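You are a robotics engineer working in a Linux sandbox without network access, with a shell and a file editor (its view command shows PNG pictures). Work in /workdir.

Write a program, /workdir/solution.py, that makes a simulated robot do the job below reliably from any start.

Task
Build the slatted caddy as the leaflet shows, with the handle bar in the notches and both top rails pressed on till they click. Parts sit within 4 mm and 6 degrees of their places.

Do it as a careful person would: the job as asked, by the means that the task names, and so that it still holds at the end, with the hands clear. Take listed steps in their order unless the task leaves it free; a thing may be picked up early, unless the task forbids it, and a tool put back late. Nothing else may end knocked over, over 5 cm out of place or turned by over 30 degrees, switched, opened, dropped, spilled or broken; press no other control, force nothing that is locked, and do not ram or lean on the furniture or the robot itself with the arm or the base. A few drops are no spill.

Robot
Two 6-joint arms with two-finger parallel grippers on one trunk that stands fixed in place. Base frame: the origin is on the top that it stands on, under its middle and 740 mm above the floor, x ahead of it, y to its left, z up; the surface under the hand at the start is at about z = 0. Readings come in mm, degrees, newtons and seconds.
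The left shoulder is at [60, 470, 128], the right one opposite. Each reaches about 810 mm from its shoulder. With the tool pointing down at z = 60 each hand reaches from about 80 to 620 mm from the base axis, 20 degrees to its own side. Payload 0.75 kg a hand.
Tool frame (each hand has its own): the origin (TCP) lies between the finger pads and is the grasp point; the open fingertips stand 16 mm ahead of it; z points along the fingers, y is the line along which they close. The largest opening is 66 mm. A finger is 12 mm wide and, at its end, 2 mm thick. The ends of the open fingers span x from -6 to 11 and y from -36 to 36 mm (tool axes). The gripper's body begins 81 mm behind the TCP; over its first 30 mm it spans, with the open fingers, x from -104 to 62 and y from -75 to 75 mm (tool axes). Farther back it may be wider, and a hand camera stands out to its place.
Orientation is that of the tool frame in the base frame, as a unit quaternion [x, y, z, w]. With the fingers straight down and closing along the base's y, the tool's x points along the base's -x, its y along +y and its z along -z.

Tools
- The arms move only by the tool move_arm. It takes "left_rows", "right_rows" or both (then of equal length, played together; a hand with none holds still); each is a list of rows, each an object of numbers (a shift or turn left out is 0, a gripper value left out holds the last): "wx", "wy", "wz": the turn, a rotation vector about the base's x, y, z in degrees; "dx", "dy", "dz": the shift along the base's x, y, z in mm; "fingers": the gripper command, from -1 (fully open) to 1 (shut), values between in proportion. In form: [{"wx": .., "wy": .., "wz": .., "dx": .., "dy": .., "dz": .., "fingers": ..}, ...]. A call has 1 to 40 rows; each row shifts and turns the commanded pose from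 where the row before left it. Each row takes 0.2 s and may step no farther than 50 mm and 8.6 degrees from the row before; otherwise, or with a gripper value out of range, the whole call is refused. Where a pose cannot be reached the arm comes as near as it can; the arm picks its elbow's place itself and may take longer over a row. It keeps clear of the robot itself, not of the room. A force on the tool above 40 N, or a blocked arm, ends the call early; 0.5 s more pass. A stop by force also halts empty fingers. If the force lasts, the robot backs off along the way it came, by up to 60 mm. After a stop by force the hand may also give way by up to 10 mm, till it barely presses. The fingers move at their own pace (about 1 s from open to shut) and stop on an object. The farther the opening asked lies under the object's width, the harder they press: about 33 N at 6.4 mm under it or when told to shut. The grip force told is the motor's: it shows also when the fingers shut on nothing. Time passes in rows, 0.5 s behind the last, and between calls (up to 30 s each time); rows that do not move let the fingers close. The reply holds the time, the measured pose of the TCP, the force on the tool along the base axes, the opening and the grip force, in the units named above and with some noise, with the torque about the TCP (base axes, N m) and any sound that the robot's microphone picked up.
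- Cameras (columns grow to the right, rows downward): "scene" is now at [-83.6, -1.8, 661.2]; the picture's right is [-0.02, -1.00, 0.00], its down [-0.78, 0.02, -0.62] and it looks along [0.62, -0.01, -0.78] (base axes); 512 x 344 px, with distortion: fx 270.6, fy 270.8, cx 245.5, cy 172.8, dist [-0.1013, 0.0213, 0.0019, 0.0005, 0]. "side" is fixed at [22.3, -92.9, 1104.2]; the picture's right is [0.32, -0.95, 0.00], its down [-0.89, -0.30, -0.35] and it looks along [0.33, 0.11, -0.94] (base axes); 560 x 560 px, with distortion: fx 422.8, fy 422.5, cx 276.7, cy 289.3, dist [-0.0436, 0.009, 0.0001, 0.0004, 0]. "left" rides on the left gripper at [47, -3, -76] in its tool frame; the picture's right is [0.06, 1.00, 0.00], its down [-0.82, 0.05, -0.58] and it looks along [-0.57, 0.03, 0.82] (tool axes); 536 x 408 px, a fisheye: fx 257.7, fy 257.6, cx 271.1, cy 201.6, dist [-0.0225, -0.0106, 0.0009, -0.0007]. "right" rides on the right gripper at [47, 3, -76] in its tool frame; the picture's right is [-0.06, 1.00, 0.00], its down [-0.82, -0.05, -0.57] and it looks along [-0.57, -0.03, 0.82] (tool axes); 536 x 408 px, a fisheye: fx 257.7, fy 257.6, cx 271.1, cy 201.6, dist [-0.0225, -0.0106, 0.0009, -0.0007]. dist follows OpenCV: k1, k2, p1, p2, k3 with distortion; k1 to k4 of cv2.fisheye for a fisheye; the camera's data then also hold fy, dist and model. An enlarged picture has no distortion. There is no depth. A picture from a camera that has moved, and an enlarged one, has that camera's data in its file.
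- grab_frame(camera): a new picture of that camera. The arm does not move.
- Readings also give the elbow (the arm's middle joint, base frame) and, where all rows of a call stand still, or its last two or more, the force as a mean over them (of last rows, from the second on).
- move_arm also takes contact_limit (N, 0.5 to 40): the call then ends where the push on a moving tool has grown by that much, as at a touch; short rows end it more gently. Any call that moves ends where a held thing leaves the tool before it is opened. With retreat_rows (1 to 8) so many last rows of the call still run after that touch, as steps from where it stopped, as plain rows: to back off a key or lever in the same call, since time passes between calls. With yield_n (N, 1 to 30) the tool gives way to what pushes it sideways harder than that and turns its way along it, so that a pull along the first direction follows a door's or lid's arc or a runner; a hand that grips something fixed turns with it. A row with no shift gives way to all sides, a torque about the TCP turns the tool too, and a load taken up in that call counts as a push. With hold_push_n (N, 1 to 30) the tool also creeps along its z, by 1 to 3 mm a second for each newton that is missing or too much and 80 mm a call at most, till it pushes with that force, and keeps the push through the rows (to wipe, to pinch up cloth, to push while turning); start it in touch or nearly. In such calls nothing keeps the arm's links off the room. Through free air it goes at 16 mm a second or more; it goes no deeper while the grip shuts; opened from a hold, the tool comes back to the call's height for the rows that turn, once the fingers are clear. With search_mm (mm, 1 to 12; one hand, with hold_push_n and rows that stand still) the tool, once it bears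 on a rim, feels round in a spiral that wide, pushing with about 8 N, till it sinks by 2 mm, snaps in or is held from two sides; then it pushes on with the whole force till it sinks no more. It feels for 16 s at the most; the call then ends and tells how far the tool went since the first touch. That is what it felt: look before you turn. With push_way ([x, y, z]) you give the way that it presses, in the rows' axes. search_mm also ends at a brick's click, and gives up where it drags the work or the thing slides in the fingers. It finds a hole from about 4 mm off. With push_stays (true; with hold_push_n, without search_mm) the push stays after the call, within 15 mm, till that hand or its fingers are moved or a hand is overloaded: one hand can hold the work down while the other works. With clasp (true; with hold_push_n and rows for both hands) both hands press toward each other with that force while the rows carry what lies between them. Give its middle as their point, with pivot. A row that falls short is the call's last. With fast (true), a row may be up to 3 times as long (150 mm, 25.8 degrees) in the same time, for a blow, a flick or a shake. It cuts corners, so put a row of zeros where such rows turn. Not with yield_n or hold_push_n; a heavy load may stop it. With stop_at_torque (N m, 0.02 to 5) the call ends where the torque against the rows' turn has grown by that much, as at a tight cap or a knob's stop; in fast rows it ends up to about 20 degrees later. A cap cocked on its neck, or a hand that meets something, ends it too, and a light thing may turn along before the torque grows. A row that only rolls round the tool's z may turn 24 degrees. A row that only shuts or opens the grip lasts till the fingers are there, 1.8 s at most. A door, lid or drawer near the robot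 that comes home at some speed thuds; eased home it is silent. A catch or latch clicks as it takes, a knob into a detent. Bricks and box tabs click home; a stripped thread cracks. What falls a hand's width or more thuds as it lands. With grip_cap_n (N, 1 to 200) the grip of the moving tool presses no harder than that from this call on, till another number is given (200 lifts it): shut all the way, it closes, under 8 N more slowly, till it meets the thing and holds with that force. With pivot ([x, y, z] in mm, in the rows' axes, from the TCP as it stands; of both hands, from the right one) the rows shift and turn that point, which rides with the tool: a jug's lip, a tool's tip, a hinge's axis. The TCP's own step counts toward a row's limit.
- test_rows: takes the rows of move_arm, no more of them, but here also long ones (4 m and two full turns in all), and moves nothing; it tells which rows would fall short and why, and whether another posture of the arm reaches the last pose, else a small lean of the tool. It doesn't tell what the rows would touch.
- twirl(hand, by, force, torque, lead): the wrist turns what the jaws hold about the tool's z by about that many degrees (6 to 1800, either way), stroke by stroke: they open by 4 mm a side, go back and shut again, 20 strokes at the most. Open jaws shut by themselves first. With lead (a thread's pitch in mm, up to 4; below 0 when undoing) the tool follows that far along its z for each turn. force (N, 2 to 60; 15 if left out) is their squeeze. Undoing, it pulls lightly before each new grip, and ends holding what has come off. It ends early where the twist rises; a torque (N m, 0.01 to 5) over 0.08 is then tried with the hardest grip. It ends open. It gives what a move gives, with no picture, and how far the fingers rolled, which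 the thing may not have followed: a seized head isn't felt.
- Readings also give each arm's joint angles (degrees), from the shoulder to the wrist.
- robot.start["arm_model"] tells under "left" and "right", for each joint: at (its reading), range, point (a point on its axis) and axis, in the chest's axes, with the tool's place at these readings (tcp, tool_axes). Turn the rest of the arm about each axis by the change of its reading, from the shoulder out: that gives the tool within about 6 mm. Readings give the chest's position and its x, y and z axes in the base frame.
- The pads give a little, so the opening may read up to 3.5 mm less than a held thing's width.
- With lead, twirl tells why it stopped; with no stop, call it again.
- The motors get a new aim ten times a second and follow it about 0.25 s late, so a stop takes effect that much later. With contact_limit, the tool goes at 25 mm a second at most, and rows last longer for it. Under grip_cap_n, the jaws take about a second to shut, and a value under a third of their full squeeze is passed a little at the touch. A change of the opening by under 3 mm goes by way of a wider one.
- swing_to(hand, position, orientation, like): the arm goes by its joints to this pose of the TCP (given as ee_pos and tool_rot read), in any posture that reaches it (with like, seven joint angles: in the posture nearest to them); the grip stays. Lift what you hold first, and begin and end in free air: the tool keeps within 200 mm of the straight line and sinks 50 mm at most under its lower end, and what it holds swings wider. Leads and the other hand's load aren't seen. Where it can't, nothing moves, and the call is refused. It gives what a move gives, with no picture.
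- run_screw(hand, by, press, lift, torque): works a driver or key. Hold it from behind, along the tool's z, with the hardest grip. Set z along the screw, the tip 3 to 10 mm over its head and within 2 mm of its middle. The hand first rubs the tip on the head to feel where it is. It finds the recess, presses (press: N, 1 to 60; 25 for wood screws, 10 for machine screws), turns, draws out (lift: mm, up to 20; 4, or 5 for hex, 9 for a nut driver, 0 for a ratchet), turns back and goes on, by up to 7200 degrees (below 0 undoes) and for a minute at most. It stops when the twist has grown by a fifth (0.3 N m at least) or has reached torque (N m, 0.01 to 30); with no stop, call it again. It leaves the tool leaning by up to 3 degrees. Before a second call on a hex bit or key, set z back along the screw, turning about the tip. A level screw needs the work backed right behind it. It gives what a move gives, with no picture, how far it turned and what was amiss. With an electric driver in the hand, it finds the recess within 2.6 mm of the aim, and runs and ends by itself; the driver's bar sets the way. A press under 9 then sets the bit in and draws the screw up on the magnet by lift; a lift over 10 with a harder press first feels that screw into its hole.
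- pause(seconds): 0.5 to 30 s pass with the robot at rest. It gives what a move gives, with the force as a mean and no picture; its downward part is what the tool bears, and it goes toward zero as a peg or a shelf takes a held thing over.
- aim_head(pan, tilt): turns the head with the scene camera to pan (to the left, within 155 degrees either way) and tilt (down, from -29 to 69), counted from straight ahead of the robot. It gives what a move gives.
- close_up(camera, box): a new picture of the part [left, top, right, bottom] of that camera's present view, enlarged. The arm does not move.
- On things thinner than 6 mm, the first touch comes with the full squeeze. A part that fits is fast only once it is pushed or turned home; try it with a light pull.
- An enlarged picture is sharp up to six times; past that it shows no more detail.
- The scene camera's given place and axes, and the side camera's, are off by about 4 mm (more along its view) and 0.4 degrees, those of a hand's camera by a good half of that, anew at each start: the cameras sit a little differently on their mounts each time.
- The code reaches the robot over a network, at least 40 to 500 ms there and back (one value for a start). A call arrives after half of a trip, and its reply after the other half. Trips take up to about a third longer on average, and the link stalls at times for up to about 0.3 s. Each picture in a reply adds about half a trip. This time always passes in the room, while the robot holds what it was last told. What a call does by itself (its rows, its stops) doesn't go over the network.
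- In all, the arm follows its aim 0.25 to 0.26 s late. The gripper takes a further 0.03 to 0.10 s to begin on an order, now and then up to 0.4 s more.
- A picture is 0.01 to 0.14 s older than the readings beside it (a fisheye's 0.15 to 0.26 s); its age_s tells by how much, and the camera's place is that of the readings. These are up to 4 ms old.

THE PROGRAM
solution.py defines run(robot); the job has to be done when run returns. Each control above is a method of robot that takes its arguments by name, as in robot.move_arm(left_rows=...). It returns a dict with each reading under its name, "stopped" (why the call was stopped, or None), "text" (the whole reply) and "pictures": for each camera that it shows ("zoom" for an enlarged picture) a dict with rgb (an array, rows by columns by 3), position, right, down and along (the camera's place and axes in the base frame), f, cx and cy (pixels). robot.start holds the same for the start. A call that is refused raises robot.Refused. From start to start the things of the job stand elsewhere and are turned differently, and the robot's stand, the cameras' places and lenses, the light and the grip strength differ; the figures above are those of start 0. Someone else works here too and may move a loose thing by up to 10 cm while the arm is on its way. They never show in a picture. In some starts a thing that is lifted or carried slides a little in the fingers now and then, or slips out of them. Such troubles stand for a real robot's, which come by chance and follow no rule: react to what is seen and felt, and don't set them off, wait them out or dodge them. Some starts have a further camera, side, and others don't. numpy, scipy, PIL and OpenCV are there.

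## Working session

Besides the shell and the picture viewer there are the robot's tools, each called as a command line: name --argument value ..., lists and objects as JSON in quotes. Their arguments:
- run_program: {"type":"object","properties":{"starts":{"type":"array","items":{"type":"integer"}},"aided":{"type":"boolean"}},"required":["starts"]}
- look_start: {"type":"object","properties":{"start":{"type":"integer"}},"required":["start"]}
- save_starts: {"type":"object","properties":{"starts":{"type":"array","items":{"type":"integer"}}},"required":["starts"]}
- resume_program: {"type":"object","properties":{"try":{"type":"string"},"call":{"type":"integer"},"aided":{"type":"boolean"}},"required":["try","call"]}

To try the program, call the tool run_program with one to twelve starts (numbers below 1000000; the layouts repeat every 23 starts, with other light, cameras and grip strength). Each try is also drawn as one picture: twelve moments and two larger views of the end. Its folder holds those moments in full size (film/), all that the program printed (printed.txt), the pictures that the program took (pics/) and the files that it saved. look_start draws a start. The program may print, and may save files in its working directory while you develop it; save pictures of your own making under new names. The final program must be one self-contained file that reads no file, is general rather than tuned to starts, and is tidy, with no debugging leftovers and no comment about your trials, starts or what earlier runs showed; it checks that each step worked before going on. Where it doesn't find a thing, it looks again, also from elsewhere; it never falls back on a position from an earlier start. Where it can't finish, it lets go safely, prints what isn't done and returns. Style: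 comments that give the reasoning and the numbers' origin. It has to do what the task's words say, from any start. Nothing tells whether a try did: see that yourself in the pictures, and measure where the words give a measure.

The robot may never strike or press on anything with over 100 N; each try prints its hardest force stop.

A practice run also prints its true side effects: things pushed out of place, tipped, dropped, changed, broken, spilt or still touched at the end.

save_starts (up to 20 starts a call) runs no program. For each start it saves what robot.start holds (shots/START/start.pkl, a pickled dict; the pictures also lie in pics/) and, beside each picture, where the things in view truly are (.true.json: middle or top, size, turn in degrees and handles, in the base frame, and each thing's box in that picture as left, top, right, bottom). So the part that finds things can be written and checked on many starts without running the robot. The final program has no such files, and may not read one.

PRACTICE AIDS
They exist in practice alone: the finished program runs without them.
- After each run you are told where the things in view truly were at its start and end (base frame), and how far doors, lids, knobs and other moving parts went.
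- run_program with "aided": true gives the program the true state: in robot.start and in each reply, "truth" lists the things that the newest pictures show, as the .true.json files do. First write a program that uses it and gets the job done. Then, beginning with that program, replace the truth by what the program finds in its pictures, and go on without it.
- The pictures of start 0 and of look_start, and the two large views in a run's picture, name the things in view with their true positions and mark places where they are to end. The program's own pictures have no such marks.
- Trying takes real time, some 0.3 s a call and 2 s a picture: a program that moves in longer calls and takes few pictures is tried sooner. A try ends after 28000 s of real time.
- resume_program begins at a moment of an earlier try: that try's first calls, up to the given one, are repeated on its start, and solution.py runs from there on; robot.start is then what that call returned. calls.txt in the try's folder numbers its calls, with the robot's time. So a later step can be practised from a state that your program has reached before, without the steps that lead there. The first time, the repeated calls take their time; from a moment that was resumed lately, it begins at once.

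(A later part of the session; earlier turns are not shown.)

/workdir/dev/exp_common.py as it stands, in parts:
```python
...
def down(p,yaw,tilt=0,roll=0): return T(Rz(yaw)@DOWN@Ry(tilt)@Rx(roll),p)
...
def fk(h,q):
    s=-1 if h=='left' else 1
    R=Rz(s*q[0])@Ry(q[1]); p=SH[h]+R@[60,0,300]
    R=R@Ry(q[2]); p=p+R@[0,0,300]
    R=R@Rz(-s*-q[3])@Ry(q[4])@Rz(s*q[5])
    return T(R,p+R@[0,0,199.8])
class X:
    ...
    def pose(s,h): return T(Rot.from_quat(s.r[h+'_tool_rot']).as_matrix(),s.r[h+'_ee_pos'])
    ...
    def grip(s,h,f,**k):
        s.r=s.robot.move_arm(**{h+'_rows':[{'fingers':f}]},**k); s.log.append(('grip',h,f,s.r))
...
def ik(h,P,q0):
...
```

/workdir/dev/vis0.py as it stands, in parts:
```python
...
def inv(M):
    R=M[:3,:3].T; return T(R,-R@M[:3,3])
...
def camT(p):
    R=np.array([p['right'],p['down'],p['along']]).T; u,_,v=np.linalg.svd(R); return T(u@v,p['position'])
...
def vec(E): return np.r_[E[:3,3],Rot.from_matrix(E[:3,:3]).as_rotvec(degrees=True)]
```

```bash
cd /workdir && cat > /tmp/a.py <<'E'
import sys; sys.path.insert(0,'dev')
import pickle, numpy as np, cv2, json
np.set_printoptions(precision=2,suppress=True,linewidth=200)
for st in (100,101):
    o=pickle.load(open(f'runs/011_start{st}/log.pkl','rb'))
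    for a in (0,1):
        R=np.array([np.r_[m[a][1],m[a][1]-m[a][2],m[a][1]-m[a][0],p[a]-m[a][2]] for m,p in o['D']])
        q=np.radians(R[:,:6]); s1=np.sin(q[:,1]+.197); s2=np.sin(q[:,1]+q[:,2]); s3=np.sin(q[:,1]+q[:,2]+q[:,4])
        for j in range(6):
            k=np.abs(R[:,12+j])>1.5; cols=[np.sign(R[:,12+j])]+{0:[],1:[s1,s2],2:[s2],3:[],4:[s3],5:[]}[j]+([np.ones(len(R))] if j in(0,3,4,5) else [])
            A=np.array(cols).T[k]
            c=np.linalg.lstsq(A,R[k,6+j],rcond=None)[0]; print(st,a,j,k.sum(),c,'res %.2f'%np.std(A@c-R[k,6+j]),'creep %.2f %.2f'%(np.mean(R[k,18+j]*np.sign(R[k,12+j])),np.std(R[k,18+j])))
    if st==100:
        S=o['S']; q0=S[0][0][1]; r0=S[0][0][2]; print('e0',q0-r0)
        for m in S: print(m[0][1][:2]-q0[:2],m[0][2]-r0,m[1][2]-S[0][1][2])
E
python /tmp/a.py
```

```text
100 0 0 14 [-0.53 10.59] res 3.96 creep 0.03 0.06
100 0 1 12 [-0.07 30.18  3.33] res 5.85 creep 0.02 0.06
100 0 2 13 [  7.55 -20.09] res 11.37 creep 0.04 0.11
100 0 3 11 [0.57 3.73] res 4.28 creep 0.03 0.07
100 0 4 13 [ 5.77 22.74  7.86] res 6.35 creep 0.00 0.07
100 0 5 14 [-0.   12.64] res 7.82 creep 0.03 0.08
100 1 0 12 [-2.61 32.77] res 17.34 creep 0.01 0.02
100 1 1 14 [ -5.19  55.86 -34.54] res 10.17 creep 0.05 0.14
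100 1 2 14 [ 9.97 20.44] res 25.65 creep 0.01 0.31
100 1 3 11 [  0.67 -14.93] res 10.55 creep -0.01 0.04
100 1 4 14 [ -1.81 -70.97 -22.36] res 9.67 creep 0.00 0.15
100 1 5 13 [  5.07 -41.51] res 16.52 creep 0.04 0.09
e0 [  0.49  33.76 -58.16   9.53  22.79   2.52]
[0. 0.] [0. 0. 0. 0. 0. 0.] [0. 0. 0. 0. 0. 0.]
[0.1 0.2] [-0.02 -0.03  0.    0.01 -0.39 -0.1 ] [ 0.03 -0.01  0.32 -0.15 -0.01 -0.06]
[0.2 0.4] [-0.04  0.04 -0.1   0.02 -0.11 -0.15] [ 0.17 -0.1   1.22 -0.26 -0.52 -0.04]
[0.3 0.6] [ 0.01  0.04 -0.09 -0.06 -0.05  0.01] [ 0.29 -0.02  1.67 -0.53 -0.55 -0.02]
[0.4 0.8] [ 0.02  0.5  -0.03  0.02  0.05 -0.08] [ 0.39 -0.09  2.48 -0.72 -0.83 -0.04]
[0.5 1. ] [0.1  0.8  0.07 0.13 0.27 0.01] [ 0.76 -0.01  2.83 -1.12 -0.93 -0.08]
[0.6 1.2] [0.17 0.88 0.33 0.53 0.12 0.14] [ 0.8  -0.01  3.69 -1.08 -1.29  0.17]
[0.7 1.4] [0.31 1.26 0.32 0.61 0.31 0.37] [ 1.02 -0.05  4.45 -1.5  -1.53  0.1 ]
[0.8 1.6] [0.35 1.38 0.43 0.58 0.25 0.43] [ 1.   -0.04  5.22 -1.43 -1.95  0.3 ]
[0.9 1.8] [0.55 1.68 0.77 0.61 0.29 0.43] [ 1.35 -0.02  5.43 -1.72 -1.93  0.28]
[1. 2.] [0.62 2.18 0.78 0.65 0.73 0.59] [ 1.5  -0.02  5.72 -2.04 -1.89  0.63]
[0.9 1.8] [0.69 2.19 0.83 0.71 0.53 0.68] [ 1.48  0.03  5.77 -1.76 -1.87  0.56]
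[0.8 1.6] [0.7  2.17 0.85 0.71 0.52 0.69] [ 1.48 -0.01  5.65 -1.65 -1.58  0.68]
[0.7 1.4] [0.68 2.17 0.83 0.55 0.51 0.66] [ 1.45  0.05  5.02 -1.4  -1.54  0.58]
[0.6 1.2] [0.63 2.16 0.78 0.56 0.39 0.51] [ 1.49 -0.03  4.39 -1.44 -1.31  0.66]
[0.5 1. ] [0.58 1.89 0.83 0.44 0.15 0.6 ] [ 1.41  0.1   3.46 -0.93 -0.78  0.54]
[0.4 0.8] [0.38 1.7  0.65 0.5  0.26 0.25] [ 1.43  0.    3.02 -1.03 -0.7   0.43]
[0.3 0.6] [0.37 1.38 0.35 0.19 0.12 0.23] [ 1.13  0.14  2.37 -0.8  -0.42  0.52]
[0.2 0.4] [0.32 1.12 0.16 0.13 0.05 0.14] [ 0.86  0.01  2.14 -0.59 -0.48  0.04]
[0.1 0.2] [-0.05  0.83  0.14  0.25 -0.06  0.01] [ 0.85  0.07  0.86 -0.58  0.1   0.01]
[0. 0.] [-0.04  0.55  0.03  0.02 -0.06 -0.02] [0.49 0.17 0.21 0.07 0.24 0.05]
[-0.1 -0.2] [-0.01  0.18  0.03 -0.15 -0.25  0.02] [ 0.46  0.2  -0.14  0.04  0.32 -0.1 ]
[-0.2 -0.4] [-0.21 -0.15 -0.14 -0.16 -0.43  0.05] [ 0.45  0.17 -0.25  0.11  0.16 -0.25]
101 0 0 14 [0.24 0.01] res 0.10 creep 0.04 0.06
101 0 1 13 [ 0.69 -0.58 -0.55] res 0.31 creep 0.08 0.15
101 0 2 13 [ 0.63 -0.83] res 0.38 creep 0.12 0.24
101 0 3 14 [0.12 0.03] res 0.12 creep 0.04 0.10
101 0 4 14 [ 0.07 -2.07  0.04] res 0.25 creep 0.05 0.17
101 0 5 13 [ 0.33 -0.04] res 0.17 creep 0.05 0.11
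101 1 0 13 [0.27 0.02] res 0.09 creep 0.03 0.04
101 1 1 14 [ 0.69 -0.82 -0.63] res 0.13 creep 0.04 0.05
101 1 2 14 [ 0.58 -0.56] res 0.16 creep 0.08 0.09
101 1 3 12 [0.25 0.15] res 0.12 creep 0.05 0.06
101 1 4 13 [ 0.19 -0.04  0.01] res 0.15 creep -0.01 0.05
101 1 5 14 [ 0.28 -0.01] res 0.18 creep 0.03 0.06
```

```bash
cd /workdir && python - <<'E'
import pickle, numpy as np
np.set_printoptions(precision=1,suppress=True,linewidth=200)
o=pickle.load(open(f'runs/011_start100/log.pkl','rb'))
for m,p in o['D'][:6]: print(m[0][1],m[0][1]-m[0][2],'|',m[1][1],m[1][1]-m[1][2])
E
cat > solution.py <<'E'
import sys; sys.path.insert(0,'/workdir/dev')
from exp_common import *
from vis0 import camT, vec, inv
def sw(x,h,q):
    P=fk(h,q)
    x.r=x.robot.swing_to(hand=h,position=P[:3,3].tolist(),orientation=Rot.from_matrix(P[:3,:3]).as_quat().tolist(),like=[float(v) for v in np.insert(q,2,0)]); x.cmd[h]=P
def run(robot):
    x=X(robot); h='left'
    q=ik(h,down([380,560,120],10),[-10,10,85,0,85,0]); sw(x,h,q); print(q)
    for i in range(5):
        x.r=robot.pause(seconds=.5); print(x.r['left_ee_pos'],x.r['left_tool_rot'],x.r['left_joint angles'],ik(h,x.pose(h),q))
    C0=None
    for i in range(4):
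        C=camT(robot.close_up(camera=h,box=[110,0,430,260])['pictures']['zoom'])
        print(vec(inv(x.pose(h))@C))
    x.grip(h,1)
    def show(t): print(t,x.r['stopped'],x.r['time'],x.r['left_ee_pos'],x.r['left_force'],x.r.get('left_mean force'))
    def rows(dz,n,**k): x.r=robot.move_arm(left_rows=[{'dz':dz}]*n,**k)
    rows(-20,4); show('cmd40')
    for i in range(8): rows(-4,1); show(f'cmd{36-4*i}')
    rows(16,2); show('cmd40')
    rows(-3,25,contact_limit=8); show('contact'); print(x.r['text'][:400])
    rows(10,4); show('up40')
    rows(-5,30); show('hard'); print(x.r['text'][:400])
    rows(10,4); show('up40')
    rows(10,4); show('up40')
E
```

```text
[ 40.8  23.1  67.4  -3.6 100.4 -26. ] [ 18.1  12.8 -11.3  -0.8   0.2  -7.7] | [ 42.5  67.6  -2.    9.9 139.3  23.9] [ 20.5  29.1 -36.5   3.1  13.9   7.7]
[ 31.8  23.   66.1   0.4 102.8   2. ] [  9.2  12.4 -12.1   3.    2.3  19.5] | [ 35.2   9.   84.    3.8  86.3 -30.8] [ 13.  -30.   50.7  -3.5 -39.5 -47. ]
[42.5 24.1 63.3 -5.7 89.6 -3.1] [  8.7  14.4 -16.7   0.1   4.8  17.3] | [ 34.5 -18.  118.6  -4.3  67.3  -5. ] [ 21.2 -21.6  28.5 -11.5 -23.3 -32.2]
[ 47.4  18.2  73.7  -5.1  98.1 -14.5] [  9.3  14.5 -14.2   1.2   4.2  16.5] | [48.5 23.9 64.4 -9.  83.5 11.4] [ 19.1 -24.4  49.2 -16.  -35.7 -39.1]
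[ 30.4  15.4  76.8   0.4  89.5 -21.3] [11.3 10.7 -8.8 -0.7  1.4 18.9] | [ 27.8  -9.7 107.9   4.3  75.5  22.2] [ 24.8 -17.5  24.4 -15.  -21.4 -31.8]
[ 37.9   8.   87.9  -3.5  81.  -23.4] [12.5 11.3 -8.4 -2.2  0.9 19.8] | [ 21.5   2.   94.5  -1.7  79.5 -16. ] [ 17.2 -25.8  42.7  -7.1 -33.8 -40.6]
```

run_program --starts '[101]'

```text
start 101: the program ran to its end; ended at 36 s after 26 calls; force stops 1, the hardest at 60 N; side effects: none; picture: runs/012_start101/film.png
truly, at the start (base frame, mm): caddy base middle [248.0, -36.0, 59.0], turned 173.0 degrees; long side slat middle [151.0, 159.0, 31.0], turned -53.0 degrees; plain end slat middle [359.0, -230.0, 31.0], turned -82.0 degrees; long side slat middle [192.0, 191.0, 31.0], turned -53.0 degrees; plain end slat middle [307.0, -237.0, 31.0], turned -82.0 degrees; long side slat middle [234.0, 222.0, 31.0], turned -53.0 degrees; notched end slat middle [256.0, -244.0, 31.0], turned -82.0 degrees; long side slat middle [275.0, 253.0, 31.0], turned -53.0 degrees; notched end slat middle [204.0, -251.0, 31.0], turned -82.0 degrees; handle bar middle [477.0, 315.0, 9.0], turned -24.0 degrees; top rail middle [381.0, -372.0, 8.0], turned -89.0 degrees; top rail middle [234.0, -500.0, 8.0], turned -23.0 degrees; leaflet middle [539.0, -72.0, 133.0], turned -86.0 degrees; slat holder middle [213.0, 206.0, 10.0], turned -53.0 degrees; slat holder middle [281.0, -241.0, 10.0], turned -82.0 degrees
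truly, at the end (base frame, mm): caddy base middle [248.0, -36.0, 59.0], turned 173.0 degrees; long side slat middle [151.0, 159.0, 31.0], turned -53.0 degrees; plain end slat middle [359.0, -230.0, 31.0], turned -82.0 degrees; long side slat middle [192.0, 191.0, 31.0], turned -53.0 degrees; plain end slat middle [307.0, -237.0, 31.0], turned -82.0 degrees; long side slat middle [234.0, 222.0, 31.0], turned -53.0 degrees; notched end slat middle [256.0, -244.0, 31.0], turned -82.0 degrees; long side slat middle [275.0, 253.0, 31.0], turned -53.0 degrees; notched end slat middle [204.0, -251.0, 31.0], turned -82.0 degrees; handle bar middle [477.0, 315.0, 9.0], turned -24.0 degrees; top rail middle [381.0, -372.0, 8.0], turned -89.0 degrees; top rail middle [234.0, -500.0, 8.0], turned -23.0 degrees; leaflet middle [539.0, -72.0, 133.0], turned -86.0 degrees; slat holder middle [281.0, -241.0, 10.0], turned -82.0 degrees; slat holder middle [213.0, 206.0, 10.0], turned -53.0 degrees
.45  -0.06 112.79  -0.19  68.86  -5.28]
[378.7, 558.8, 112.5] [-0.088, 0.996, -0.001, -0.014] [-15.5, 0.0, 0.0, 112.7, -0.1, 68.9, -5.4] [-15.46  -0.06 112.78  -0.19  68.88  -5.29]
[378.6, 558.8, 112.5] [-0.088, 0.996, -0.001, -0.014] [-15.5, 0.0, 0.0, 112.7, -0.1, 68.9, -5.4] [-15.47  -0.08 112.8   -0.19  68.88  -5.3 ]
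[ 47.62  -3.24 -75.49 -28.05 -26.47  83.62]
[ 47.71  -3.22 -75.49 -28.05 -26.47  83.62]
[ 47.71  -3.22 -75.49 -28.05 -26.47  83.62]
[ 47.71  -3.22 -75.49 -28.05 -26.47  83.62]
cmd40 None 14.5 [378.9, 558.7, 38.7] [0.0, 0.3, 0.8] None
cmd36 None 15.5 [378.5, 558.4, 34.8] [0.5, 0.6, 0.3] None
cmd32 None 16.6 [379.2, 558.7, 30.4] [0.8, -0.9, 0.6] None
cmd28 None 17.6 [379.4, 558.8, 26.5] [1.4, 0.5, 0.3] None
cmd24 None 18.7 [379.6, 558.9, 22.7] [1.1, 0.1, 1.3] None
cmd20 None 19.7 [379.6, 558.9, 19.3] [0.9, -0.1, 1.4] None
cmd16 None 20.7 [379.6, 558.8, 16.1] [-0.1, -0.6, 7.1] None
cmd12 None 21.9 [379.5, 558.8, 15.9] [-3.0, -1.2, 16.9] None
cmd8 None 22.9 [379.5, 558.8, 15.9] [-7.3, -1.3, 24.5] None
cmd40 None 24.2 [373.3, 557.3, 29.0] [-0.1, -0.1, -1.4] None
contact stopped in row 10 (left hand): the force on the tool changed by as much as was asked; the commanded pose now lies on the row's line, as far along as the tool got 27.1 [379.2, 558.8, 16.1] [-0.6, -1.2, 4.3] None
time: 27.1
left_ee_pos: [379.2, 558.8, 16.1]
left_tool_rot: [-0.088, 0.996, 0.0, -0.003]
left_force: [-0.6, -1.2, 4.3]
left_ft_torque: [-0.01, 0.05, -0.02]
left_opening: 0.0
left_gripper_force: 25.8
left_joint angles: [-15.5, 9.4, 0.0, 122.0, -0.1, 49.1, -5.4]
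left_elbow: [163.2, 499.0, 413.8]
right_ee_pos: [341.0, -84.8, 230.8]
right_tool_rot: [-0.004, 1.0, -0.009, -0.006]
right_force: [1.0, 0.6,
up40 None 28.8 [375.7, 558.3, 50.2] [0.7, -0.3, -1.9] None
hard stopped in row 13 (left hand): the force on the tool passed its limit at 60 N (the readings are from after the stop); the commanded pose is now the measured one 32.2 [381.5, 560.4, 16.3] [0.0, 1.8, 2.2] None
time: 32.2
left_ee_pos: [381.5, 560.4, 16.3]
left_tool_rot: [-0.086, 0.996, 0.004, 0.005]
left_force: [0.0, 1.8, 2.2]
left_ft_torque: [-0.04, 0.04, -0.03]
left_opening: 0.0
left_gripper_force: 0.0
left_joint angles: [-15.5, 9.2, 0.0, 122.2, -0.4, 48.0, -5.4]
left_elbow: [164.4, 499.2, 412.9]
right_ee_pos: [341.0, -84.8, 230.8]
right_tool_rot: [-0.004, 1.0, -0.009, -0.006]
right_force: [0.7, -0.3, 
up40 None 33.9 [377.8, 559.6, 49.2] [0.3, 0.8, -2.2] None
up40 None 35.5 [378.6, 560.0, 88.9] [0.0, -0.2, -1.9] None
```

```bash
cd /workdir
cat > dev/p1_geom.py <<'E'
"""Builds the slatted caddy: eight slats, the handle bar and two top rails.

The fits are tight (a 12 mm slat in a 13.3 mm groove) and the arms' readings are off by up to
a centimetre, so all aiming is done by sight. One Kalman filter holds the places of the parts
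together with the errors of the arms and cameras; each picture updates it by matching the
edges of simple box models. Lengths are in mm, angles in degrees, forces in N.
"""
from itertools import product

import cv2
import numpy as np
from scipy.spatial.transform import Rotation

X, Y, Z = np.eye(3)


# ------------------------------------------------------------------------------------ poses

def pose(place=(0, 0, 0), turn=(0, 0, 0)):
    """4 x 4 pose of a place and a rotation vector. Like all below, it works on stacks too."""
    place, turn = np.broadcast_arrays(np.asarray(place, float), np.asarray(turn, float))
    m = np.zeros(place.shape[:-1] + (4, 4))
    rotation = Rotation.from_rotvec(turn.reshape(-1, 3).copy(), degrees=True)
    m[..., :3, :3] = rotation.as_matrix().reshape(place.shape + (3,))
    m[..., :3, 3] = place
    m[..., 3, 3] = 1
    return m


def about(axis, angle):
    return pose(turn=np.multiply.outer(angle, axis))


def inv(m):
    return np.linalg.inv(m)


def moved(m, points):
    return points @ np.swapaxes(m[..., :3, :3], -1, -2) + m[..., None, :3, 3]


def change(a, b):
    """Shift and rotation vector, in the common axes, that take pose a to pose b."""
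    turn = Rotation.from_matrix(b[:3, :3] @ a[:3, :3].T).as_rotvec(degrees=True)
    return np.r_[b[:3, 3] - a[:3, 3], turn]


def changed(a, step):
    """The reverse of change()."""
    m = pose(turn=step[..., 3:]) @ a
    m[..., :3, 3] = a[..., :3, 3] + step[..., :3]
    return m


def on_table(x, y, yaw):
    x, y, yaw = np.broadcast_arrays(x, y, yaw)
    return pose(np.stack([x, y, 0 * x], -1), np.multiply.outer(yaw, Z))


def heading(m):
    return np.degrees(np.arctan2(m[..., 1, 0], m[..., 0, 0]))


def norm(v):
    return np.linalg.norm(v, axis=-1)


def unit(v):
    return v / (norm(v)[..., None] + 1e-12)


def sin(angle):
    return np.sin(np.radians(angle))


def grid(*axes):
    return np.stack(np.meshgrid(*axes, indexing="ij"), -1).reshape(-1, len(axes))


# ----------------------------------------------------------------------------------- shapes

def box(x, y, z):
    """Low and high corner from three spans; a single number is a span centred on zero."""
    return np.array([(-s / 2, s / 2) if np.isscalar(s) else sorted(s) for s in (x, y, z)]).T


def fill(boxes, step, inset=0.0):
    """Points throughout the boxes, at most step apart."""
    return np.vstack([grid(*[np.linspace(a + inset, b - inset, int((b - a) / step) + 2)
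                             for a, b in one.T]) for one in boxes])


def distance(points, boxes):
    """From each point to the nearest box; negative inside of one."""
    out = np.maximum(boxes[:, 0] - points[..., None, :], points[..., None, :] - boxes[:, 1])
    return (norm(np.maximum(out, 0)) + np.minimum(out.max(-1), 0)).min(-1)


def entry(start, rays, boxes):
    """How many ray lengths from start each ray first enters a box (inf if never)."""
    ends = (boxes - start) / np.where(np.abs(rays) < 1e-9, 1e-9, rays)[:, None, None]
    into, out = ends.min(2).max(-1), ends.max(2).min(-1)
    return np.where((into < out) & (into > 0), into, np.inf).min(1)


class Shape:
    """A union of boxes. A wooden one also has points along its outer edges, for matching."""

    def __init__(self, boxes, bevel=None, unmatched=()):
        self.boxes = np.array([*boxes, *unmatched])
        self.hull = np.array([self.boxes[:, 0].min(0), self.boxes[:, 1].max(0)])
        self.size = self.hull[1] - self.hull[0]
        self.bevel = bevel
        self.wooden = bevel is not None
        if self.wooden:
            self.trace_edges(np.array(boxes))

    def trace_edges(self, boxes):
        rows = []
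        for number, (one, a, i, j) in enumerate(product(boxes, range(3), (0, 1), (0, 1))):
            b, c = (a + 1) % 3, (a + 2) % 3
            way, first, second = np.eye(3)[[a, b, c]]
            low, high = one[:, a]
            for s in np.linspace(low + 2.5, high - 2.5, min(int((high - low) / 3), 30)):
                rows.append(np.r_[s * way + one[i, b] * first + one[j, c] * second, way,
                                  (2 * i - 1) * first, (2 * j - 1) * second, number])
        rows = np.array(rows)
        # An outer edge has air in three of the four quadrants round it.
        for u, v in (1, -1), (-1, 1), (1, 1):
            beside = rows[:, :3] + 0.2 * (u * rows[:, 6:9] + v * rows[:, 9:12])
            rows = rows[distance(beside, boxes) > 0]
        self.points, self.ways, *self.faces = np.split(rows[:, :12], 4, axis=1)
        self.edge = rows[:, 12].astype(int)

    def outline(self, eye):
        """Per edge point: where the rounded edge shows from the eye, its outward direction,
        whether it faces the eye, and whether it is a rim (else a crease of two seen faces)."""
        a, b = self.faces
        sight = unit(eye - self.points)
        ca, cb = (sight * a).sum(1), (sight * b).sum(1)
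        rim = ca * cb < 0
        out = unit(np.where(rim[:, None], np.abs(cb)[:, None] * a + np.abs(ca)[:, None] * b, a + b))
        return self.points + self.bevel * (out - a - b), out, (ca > 0) | (cb > 0), rim


# The caddy, measured by fitting these models to close pictures. The base's origin is under
# its plate, each other part's in its middle; x runs along the length and z up.
PLATE_TOP, POST_TOP, PEG_TOP = 15.0, 105.0, 119.0
POST_X, POST_Y, POST = 100.0, 62.0, 34.0
GROOVE_WIDTH, GROOVE_DEPTH = 13.3, 8.0
PEG_X, PEG_Y = 100.0, 65.0
SLAT_HEIGHT, SLAT_THICK = 45.0, 12.0
NOTCH_WIDTH, NOTCH_DEPTH = 21.0, 17.0
CORNERS = list(product((-1, 1), repeat=2))


def base_shape():
    boxes, pegs = [box(240, 164, (0, PLATE_TOP))], []
    face, wall, floor = POST / 2, GROOVE_WIDTH / 2, GROOVE_DEPTH - POST / 2
    for sx, sy in CORNERS:
        # A post is its core and the cheeks of the grooves in its two inner faces.
        for x, y in [((floor, face), (floor, face)), ((-face, floor), (wall, face)),
                     ((wall, face), (-face, floor)), ((-face, -wall), (-face, -wall))]:
            boxes.append(box(sx * np.add(POST_X, x), sy * np.add(POST_Y, y), (PLATE_TOP, POST_TOP)))
        pegs.append(box(8, 8, (POST_TOP, PEG_TOP)) + (sx * PEG_X, sy * PEG_Y, 0))
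    return Shape(boxes, 1.0, pegs)


def notched_shape():
    top = SLAT_HEIGHT / 2
    horns = [box((s * NOTCH_WIDTH / 2, s * 52), SLAT_THICK, SLAT_HEIGHT) for s in (-1, 1)]
    return Shape([box(NOTCH_WIDTH, SLAT_THICK, (-top, top - NOTCH_DEPTH)), *horns], 1.0)


SLOTS = 52.0 * np.arange(-1.5, 2)  # where a holder's four slats stand, along its y
HOLDER_FLOOR = 8.0


def holder_shape(width):
    ribs = [box(width, (y + s * 7, y + s * 13), (0, 20)) for y in SLOTS for s in (-1, 1)]
    return Shape([box(width, 200, (0, HOLDER_FLOOR)), *ribs])


SHAPES = {
    "base": base_shape(),
    "long slat": Shape([box(179, SLAT_THICK, SLAT_HEIGHT)], 1.0),
    "end slat": Shape([box(104, SLAT_THICK, SLAT_HEIGHT)], 1.0),
    "notched slat": notched_shape(),
    "handle bar": Shape([box(186, 28, 17), box((93, 106), 20, 17), box((-93, -106), 20, 17)], 1.5),
    "top rail": Shape([box(164, 40, 15)], 1.5),
    "long holder": holder_shape(140),
    "end holder": holder_shape(80),
    # An A3 sheet, from the middle of its lower edge; the thickness stands for its prop.
    "leaflet": Shape([box((0, 60), 420, (0, 297))]),
}
LEAFLET_LEAN = 27.0

# The robot, read off pictures of it; only good enough to tell what it hides or would hit.
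POLE = Shape([box((-60, 30), 60, (0, 600)), box(90, 90, (0, 25))])
PEDESTAL = Shape([box(190, 120, (0, 25)), box(120, 190, (0, 25)), box(130, 130, (0, 165))])
UPPER_ARM = Shape([box(60, 100, (-30, 330)), box((0, 90), 100, (270, 330))])
FOREARM = Shape([box(65, 95, (-30, 330))])
WRIST = Shape([box(44, 156, (-104, -81)), box((30, 64), 34, (-99, -79)),
               box((-135, 0), 44, (-155, -103)), box(76, 80, (-225, -100))])


def finger_shape(opening):
    """The two tapering fingers as stairs: z span, x span, and y span beyond the pad."""
    stairs = [((16, 4), (-5, 10), (0, 5)), ((4, -10), (-10, 13), (0, 10)),
              ((-10, -25), (-17, 19), (1, 15)), ((-25, -40), (-25, 26), (3, 21)),
              ((-40, -81), (-31, 31), (5, 32))]
    return Shape([box(x, s * np.add(opening / 2, y), z) for z, x, y in stairs for s in (-1, 1)])


# ------------------------------------------------------------------------------- kinematics

# From the start's arm model: the elbow is 300 along and 60 across the upper arm, the forearm
# is 300 long, and the TCP 199.8 beyond the wrist.
ELBOW, FOREARM_LENGTH, HAND_LENGTH = np.array([60.0, 0, 300]), 300.0, 199.8
JOINT_RANGE = np.array([[-175, -104, 15, -175, 8, -175], [175, 70, 178, 175, 126, 175]])
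DOWN = about(Y, 180)  # the tool pointing straight down


class Chain:
    """Forward and inverse kinematics of one arm, elbow up and wrist bent down."""

    def __init__(self, side):
        self.sense = -1 if side == "left" else 1  # the left arm's roll joints are mirrored
        self.shoulder = np.array([60, -470.0 * self.sense, 128])

    def links(self, q):
        """Frames of the upper arm, the forearm and the tool."""
        q, roll = np.moveaxis(np.asarray(q, float), -1, 0), self.sense * Z
        upper = pose(self.shoulder) @ about(roll, q[0]) @ about(Y, q[1])
        fore = upper @ pose(ELBOW) @ about(Y, q[2])
        wrist = fore @ pose(FOREARM_LENGTH * Z) @ about(roll, q[3]) @ about(Y, q[4])
        return upper, fore, wrist @ about(roll, q[5]) @ pose(HAND_LENGTH * Z)

    def tool(self, q):
        return self.links(q)[2]

    def wrist(self, tool):
        """The wrist's place, from the shoulder."""
        return tool[..., :3, 3] - HAND_LENGTH * tool[..., :3, 2] - self.shoulder

    def solve(self, tool):
        """Joint angles for a tool pose; too far a pose gives a straight elbow, out of range."""
        w, upper, kink = self.wrist(tool), norm(ELBOW), np.arctan2(ELBOW[0], ELBOW[2])
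        cosine = (norm(w) ** 2 - upper ** 2 - FOREARM_LENGTH ** 2) / (2 * upper * FOREARM_LENGTH)
        bend = np.arccos(np.clip(cosine, -1, 1))
        lean = np.arctan2(norm(w[..., :2]), w[..., 2]) - np.arctan2(
            FOREARM_LENGTH * np.sin(bend), upper + FOREARM_LENGTH * np.cos(bend))
        pan = np.arctan2(w[..., 1], w[..., 0])
        r = about(Y, -np.degrees(lean + bend)) @ about(Z, -np.degrees(pan)) @ tool
        return np.degrees(np.stack([
            self.sense * pan, lean - kink, bend + kink,
            self.sense * np.arctan2(r[..., 1, 2], r[..., 0, 2]),
            np.arccos(np.clip(r[..., 2, 2], -1, 1)),
            self.sense * np.arctan2(r[..., 2, 1], -r[..., 2, 0])], -1))


def joint_room(q):
    """Degrees left to the nearest joint limit."""
    return np.minimum(q - JOINT_RANGE[0], JOINT_RANGE[1] - q).min(-1)
E
cat > dev/p2_vision.py <<'E'


# ----------------------------------------------------------------------------------- seeing

class Picture:
    """An enlarged, hence undistorted, picture. camera.at() gives the camera's true pose."""

    def __init__(self, data, camera):
        self.camera, self.f = camera, data["f"]
        self.centre = np.array([data["cx"], data["cy"]])
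        self.size = np.array(data["rgb"].shape[1::-1])
        rgb = cv2.GaussianBlur(data["rgb"].astype(np.float32), (0, 0), 0.7)
        self.light = rgb.mean(2)
        # Wood is the only warm thing on the teal table, in sun and in shade alike.
        warm = rgb[..., 0] - rgb[..., 1:].mean(2)
        self.warmth = warm / (self.light + 15)
        self.layers = np.dstack([self.light, warm, cv2.GaussianBlur(self.light, (0, 0), 3) + 15])

    def pixels(self, points):
        """Of points in the camera's frame."""
        return points[..., :2] / np.maximum(points[..., 2:], 1e-3) * self.f + self.centre

    def shows(self, pixels, border=3):
        return ((pixels > border) & (pixels < self.size - 1 - border)).all(-1)

    def steps(self, pixels, normals, reach, free):
        """The four clearest edges within reach along each normal: offsets and strengths (0..1).

        A free rim, which has no wood behind it, must be a fall in warmth. That ignores shadows
        and grain. Any other edge is wood on wood and may be a step of either kind and sign.
        """
        span = np.arange(-int(reach.max()) - 2, int(reach.max()) + 2.1, 0.5)
        line = pixels[:, None] + span[:, None] * normals[:, None]
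        along = normals[:, None, ::-1] * (1, -1)
        profile = np.mean([cv2.remap(self.layers, (line + k * along).astype(np.float32), None,
                                     cv2.INTER_LINEAR, borderMode=cv2.BORDER_REPLICATE)
                           for k in (-1.5, 0, 1.5)], 0)
        light, warm = np.moveaxis(np.gradient(profile[..., :2], 0.5, axis=1) / profile[..., 2:], 2, 0)
        step = np.where(free[:, None], -warm, np.hypot(0.6 * light, warm))
        before, step, after, span = step[:, :-2], step[:, 1:-1], step[:, 2:], span[1:-1]
        peak = (step > before) & (step >= after) & (np.abs(span) < reach[:, None])
        offset = span + 0.25 * (before - after) / np.minimum(before - 2 * step + after, -1e-9)
        # Grain and noise change by about 1 % a pixel, a clear edge by 6 % or more.
        step = np.maximum(step * peak - 0.008, 0)
        strength = step / (step + 0.04)
        best = np.argsort(-strength * np.exp(-(span / reach[:, None]) ** 2), axis=1)[:, :4]
        return np.take_along_axis(offset, best, 1), np.take_along_axis(strength, best, 1)


class Edges:
    """The model edges that a picture should show, and the steps found near each point."""

    def __init__(self, world, picture, things, state, root, spread):
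        camera = picture.camera.at(state)
        bodies = world.bodies(state)
        nudged = state + 0.01 * root.T  # for the slopes, by each independent error in turn
        to_camera = inv(picture.camera.at(nudged))
        columns = []
        for number, thing in enumerate(things):
            shape, frame = thing.shape, thing.at(state)
            view = inv(camera) @ frame
            points, out, facing, rim = shape.outline(inv(view)[:3, 3])
            seen = moved(view, points)
            pixels, scale = picture.pixels(seen), picture.f / np.maximum(seen[:, 2], 1)
            i = np.flatnonzero(facing & (seen[:, 2] > 20) & picture.shows(pixels))
            corner = shape.points[i] + 0.3 * (shape.faces[0][i] + shape.faces[1][i])
            i = i[cast(bodies, camera[:3, 3], moved(frame, corner))[0] > 0.999]
            beside = points[i] + out[i] * (1.2 + 1.5 / scale[i, None])
            depth, wooden = cast(bodies, camera[:3, 3], moved(frame, beside))
            way = picture.pixels(moved(view, points[i] + shape.ways[i])) - pixels[i]
            normal = unit(way)[:, ::-1] * (1, -1)
            outward = picture.pixels(moved(view, beside)) - pixels[i]
            normal *= np.where((normal * outward).sum(1) < 0, -1, 1)[:, None]
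            shifts = picture.pixels(moved(to_camera @ thing.at(nudged), points[i])) - pixels[i]
            keep = depth > 0.98  # else something nearer crowds the edge
            columns.append([column[keep] for column in (
                pixels[i], normal, scale[i], rim[i], rim[i] & ~wooden, np.full(len(i), number),
                1000 * number + shape.edge[i], (shifts * normal).sum(-1).T / 0.01,
                np.minimum(norm(way) / scale[i], 1))])
        (self.pixels, self.normals, self.scale, self.rim, self.free, self.owner, self.edge,
         self.slopes, self.stretch) = (np.concatenate(column) for column in zip(*columns))
        self.trust = np.where(self.free, 1.0, np.where(self.rim, 0.5, 0.2)) * self.stretch
        if len(self.pixels):
            self.reach = np.minimum(3 * spread * norm(self.slopes) + 3 + self.scale, 90)
            self.offsets, self.strengths = picture.steps(
                self.pixels, self.normals, self.reach, self.free)

    def pull(self, shift, slack):
        """For points shifted along their normals: how well a step lies within slack (mm) of
        each, where it lies, and that slack in pixels."""
        width = np.hypot(slack * self.scale, 0.8)
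        near = self.strengths * np.exp(-0.5 * ((self.offsets - shift[..., None]) / width[:, None]) ** 2)
        return near.sum(-1), (near * self.offsets).sum(-1) / (near.sum(-1) + 1e-12), width

    def search(self, error, spread):
        """The best step of the errors, by narrowing in from 48 starts, as the nearest edges
        need not be the right ones. Only the eight ways that move the edges most are tried."""
        ways = np.linalg.svd(self.slopes, full_matrices=False)[2][:8]
        slopes, before = self.slopes @ ways.T, ways @ error
        steps = spread * np.random.default_rng(0).normal(size=(48, len(ways)))
        steps[0] = 0
        widest = max(0.6 * spread * np.median(norm(slopes) / self.scale), 0.8)
        for slack in np.geomspace(widest, 0.5, 10):
            match, target, width = self.pull(steps @ slopes.T, slack)
            # Points along one edge are not independent: a third of them count.
            weighted = (self.trust / 3 * match / (match + 0.15) / width ** 2)[..., None] * slopes
            steps = np.linalg.solve(np.eye(len(ways)) + slopes.T @ weighted,
                                    (target[:, None] @ weighted - before).swapaxes(1, 2))[..., 0]
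        match = self.pull(steps @ slopes.T, 0.5)[0]
        score = np.log1p(match / 0.15) @ self.trust / 3 - 0.5 * norm(steps + before) ** 2
        return steps[score.argmax()] @ ways

    def refine(self, error):
        """Least-squares step of the errors, and the information that the picture gives."""
        step = np.zeros(len(error))
        group = np.unique(self.edge, return_inverse=True)[1]
        member = np.eye(group.max() + 1)[group].T
        # Light on the bevel shifts a whole edge by some tenths of a mm, least so a free rim.
        bias = np.hypot(np.where(self.free, 0.25, np.where(self.rim, 0.4, 0.8)) * self.scale, 0.25)
        for slack in 0.6, 0.4, 0.3, 0.3:
            match, target, _ = self.pull(self.slopes @ step, slack)
            weight = self.trust * match ** 2 / (match ** 2 + 0.1) / 0.6 ** 2
            shared = member * weight * bias
            shared /= np.sqrt(1 + shared @ bias)[:, None]
            common = shared @ self.slopes
            information = self.slopes.T * weight @ self.slopes - common.T @ common
            gain = self.slopes.T @ (weight * target) - common.T @ (shared @ target)
            step = np.linalg.solve(np.eye(len(error)) + information, gain - error)
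        return step, information

    def support(self, step, which):
        """The share of these points' rims that the picture bears out (0 if there are few)."""
        match = self.pull(self.slopes @ step, 0.6)[0]
        weight = (self.trust * self.rim * which) ** 2
        return weight @ np.minimum(match / 0.25, 1) / weight.sum() if weight.sum() > 2 else 0.0


def cast(bodies, eye, points):
    """Along the sight lines through the points: where the first body is met (1 is at the
    point, inf nowhere), and whether that body is wooden."""
    depth, wooden = np.full(len(points), np.inf), np.zeros(len(points), bool)
    for _, frame, shape in bodies:
        start, rays = (eye - frame[:3, 3]) @ frame[:3, :3], (points - eye) @ frame[:3, :3]
        i = np.arange(len(points))
        if distance(start, shape.hull[None]) > 0:
            i = i[entry(start, rays, shape.hull[None]) < depth]
        met = entry(start, rays[i], shape.boxes)
        i, met = i[met < depth[i]], met[met < depth[i]]
        depth[i], wooden[i] = met, shape.wooden
    return depth, wooden


class Thing:
    """Anything with an uncertain pose: a nominal pose on a parent (None is the table), and six
    errors in the parent's axes that live in the world's state."""

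    def __init__(self, world, kind):
        self.world, self.kind, self.shape = world, kind, SHAPES.get(kind)
        self.errors = world.add_errors(np.zeros(6))
        self.parent = self.nominal = None

    def put(self, parent, nominal, sigmas):
        self.parent, self.nominal = parent, nominal
        self.world.forget(self.errors, sigmas)

    def local(self, state=None):
        return changed(self.nominal, (self.world.state if state is None else state)[..., self.errors])

    def at(self, state=None):
        return self.parent.at(state) @ self.local(state) if self.parent else self.local(state)

    @property
    def known(self):
        return self.nominal is not None and (not self.parent or self.parent.known)


class World:
    """The Kalman filter over all errors, and the bodies that hide and block."""

    def __init__(self):
        self.state, self.covariance = np.zeros(0), np.zeros((0, 0))
        self.things, self.arms = [], []

    def add_errors(self, sigmas):
        errors = len(self.state) + np.arange(len(sigmas))
        self.state = np.pad(self.state, (0, len(sigmas)))
        self.covariance = np.pad(self.covariance, (0, len(sigmas)))
        self.loosen(errors, sigmas)
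        return errors

    def add(self, kind):
        self.things.append(Thing(self, kind))
        return self.things[-1]

    def loosen(self, errors, sigmas):
        self.covariance[errors, errors] += np.square(sigmas)

    def forget(self, errors, sigmas, keep=0.0):
        """Lets the errors fade to the share keep, towards a fresh spread of sigmas."""
        self.state[errors] *= keep
        self.covariance[errors] *= keep
        self.covariance[:, errors] *= keep
        self.loosen(errors, np.multiply(sigmas, np.sqrt(1 - keep ** 2)))

    def bodies(self, state=None):
        """Owner, pose and shape of all that is known to be there."""
        things = [(thing, thing.at(state), thing.shape) for thing in self.things if thing.known]
        return things + [(None, pose(), POLE)] + [
            body for arm in self.arms for body in arm.bodies(state)]

    def on(self, parent):
        return [thing for thing in self.things if thing.parent is parent and thing.known]

    def fit(self, picture, things, least=0.6):
        """Matches the things' edges in the picture. Returns the share of their rims that is
        found, and takes the fit into the state if that share is at least least."""
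        values, vectors = np.linalg.eigh(self.covariance)
        root = (vectors * np.sqrt(np.maximum(values, 0)))[:, values > 1e-8]
        error = np.zeros(root.shape[1])  # in standard deviations
        for spread in 1.0, 0.35, 0.0:
            edges = Edges(self, picture, things, self.state + root @ error, root, spread)
            if len(edges.pixels) < 10:
                return 0.0
            step, information = (edges.search(error, spread), None) if spread else edges.refine(error)
            error += step
        support = edges.support(step, True)
        if support >= least:
            self.state = self.state + root @ error
            self.covariance = root @ np.linalg.solve(np.eye(len(error)) + information, root.T)
        return support
E
python -c "
exec(open('dev/p1_geom.py').read()+open('dev/p2_vision.py').read())
for k,s in SHAPES.items(): print(k,len(s.boxes),s.wooden and len(s.points))
c=Chain('left'); q=np.array([49.5,4.9,83.7,41.6,101.8,78.7]); print(c.tool(q)[:3,3],c.solve(c.tool(q)))
c=Chain('right'); print(c.solve(c.tool(q)))"
```

```text
base 21 1428
long slat 1 196
end slat 1 196
notched slat 3 240
handle bar 3 224
top rail 1 192
long holder 9 False
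end holder 9 False
leaflet 1 False
[187.29802595 121.01543779 281.90099348] [ 49.5   4.9  83.7  41.6 101.8  78.7]
[ 49.5   4.9  83.7  41.6 101.8  78.7]
```

```bash
cd /workdir && cat > dev/load.py <<'E'
import glob, json, pickle, sys, os, time
for _f in sorted(glob.glob('/workdir/dev/p[0-9]_*.py')): exec(compile(open(_f).read(),_f,'exec'))
np.set_printoptions(precision=2,suppress=True,linewidth=200)
def undist(p):
    K=np.array([[p['f'],0,p['cx']],[0,p['fy'],p['cy']],[0,0,1]]); f=p['f']*.92; K2=np.array([[f,0,p['cx']],[0,f,p['cy']],[0,0,1]])
    q=dict(p); q['rgb']=cv2.undistort(p['rgb'],K,np.array(p['dist']),None,K2); q['f']=f; return q
def campose(p):
    u,_,v=np.linalg.svd(np.array([p['right'],p['down'],p['along']]).T); m=pose(p['position']); m[:3,:3]=u@v; return m
def truth(n):
    T={}
    for f in sorted(glob.glob(f'/workdir/shots/{n}/pics/*.true.json')):
        for t in json.load(open(f))['things']: T[(t['name'],*t['centre'])]=t
    return list(T.values())
E
cat > /tmp/a.py <<'E'
exec(open('/workdir/dev/load.py').read())
R={}
for n in range(40):
    p=undist(pickle.load(open(f'shots/{n}/start.pkl','rb'))['pictures']['scene']); P=Picture(p,None); C=inv(campose(p))
    def add(k,pts):
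        uv=P.pixels(moved(C,np.array(pts,float))); uv=uv[P.shows(uv)].round().astype(int)
        w=P.warmth[uv[:,1],uv[:,0]]; l=P.light[uv[:,1],uv[:,0]]; ok=l>50 if k in('paper','wall','table') else l>0
        if ok.sum()>3: R.setdefault(k,[]).append([np.median(w[ok]),np.median(l[ok])])
    for t in truth(n):
        M=on_table(*t['centre'][:2],t['yaw'])
        if t['name']=='caddy base': add('plate',moved(M,grid(np.arange(-60,61,20),[-30,0,30],[15]))); 
        if t['name']=='long side slat': add('slat',moved(M,grid(np.arange(-60,61,20),[0],[45])))
        if t['name']=='top rail': add('rail',moved(M,grid([0],np.arange(-50,51,10),[12])))
        if t['name']=='handle bar': add('bar',moved(M,grid(np.arange(-80,81,20),[0],[12])))
        if t['name']=='leaflet':
            if n<3: print(t)
            L=on_table(*t['centre'][:2],t['yaw']+90)@pose((-96,0,0),27*Y); add('paper',moved(L,grid([0],np.arange(-190,191,20),np.arange(20,200,20))))
    add('table',grid(np.arange(100,400,30),np.arange(-450,450,30),[0])); add('wall',grid([900],np.arange(-600,600,50),[50,100]))
for k,v in R.items(): print(k,len(v),*np.percentile(v,[0,5,50,95,100],axis=0).T)
E
python /tmp/a.py
```

```text
{'name': 'leaflet', 'centre': [593.0, -109.0, 133.0], 'size': [420.0, 193.0, 265.0], 'yaw': -95.0, 'tilt': 0, 'foot_top_z': [0.0, 265.0], 'box': [195, 36, 404, 191]}
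{'name': 'leaflet', 'centre': [602.0, -90.0, 133.0], 'size': [420.0, 193.0, 265.0], 'yaw': -89.0, 'tilt': 0, 'foot_top_z': [0.0, 265.0], 'box': [136, 13, 344, 219]}
plate 40 [0.11 0.2  0.3  0.42 0.44] [129.   134.97 175.06 213.41 235.77]
slat 160 [0.02 0.13 0.24 0.37 0.43] [ 83.16 102.31 158.97 219.29 241.58]
bar 40 [-0.02  0.39  0.54  0.66  0.72] [ 59.91  65.81  86.96 103.98 116.4 ]
rail 80 [0.06 0.46 0.56 0.69 0.76] [ 41.18  69.84  98.34 123.55 127.62]
table 40 [-0.34 -0.32 -0.26 -0.09 -0.07] [ 83.6   92.71 114.68 131.11 135.16]
wall 35 [-0.11 -0.1  -0.01  0.07  0.1 ] [ 63.2  117.14 142.1  159.   194.72]
paper 39 [-0.04 -0.03  0.04  0.12  0.16] [125.38 158.87 197.65 219.6  242.43]
```

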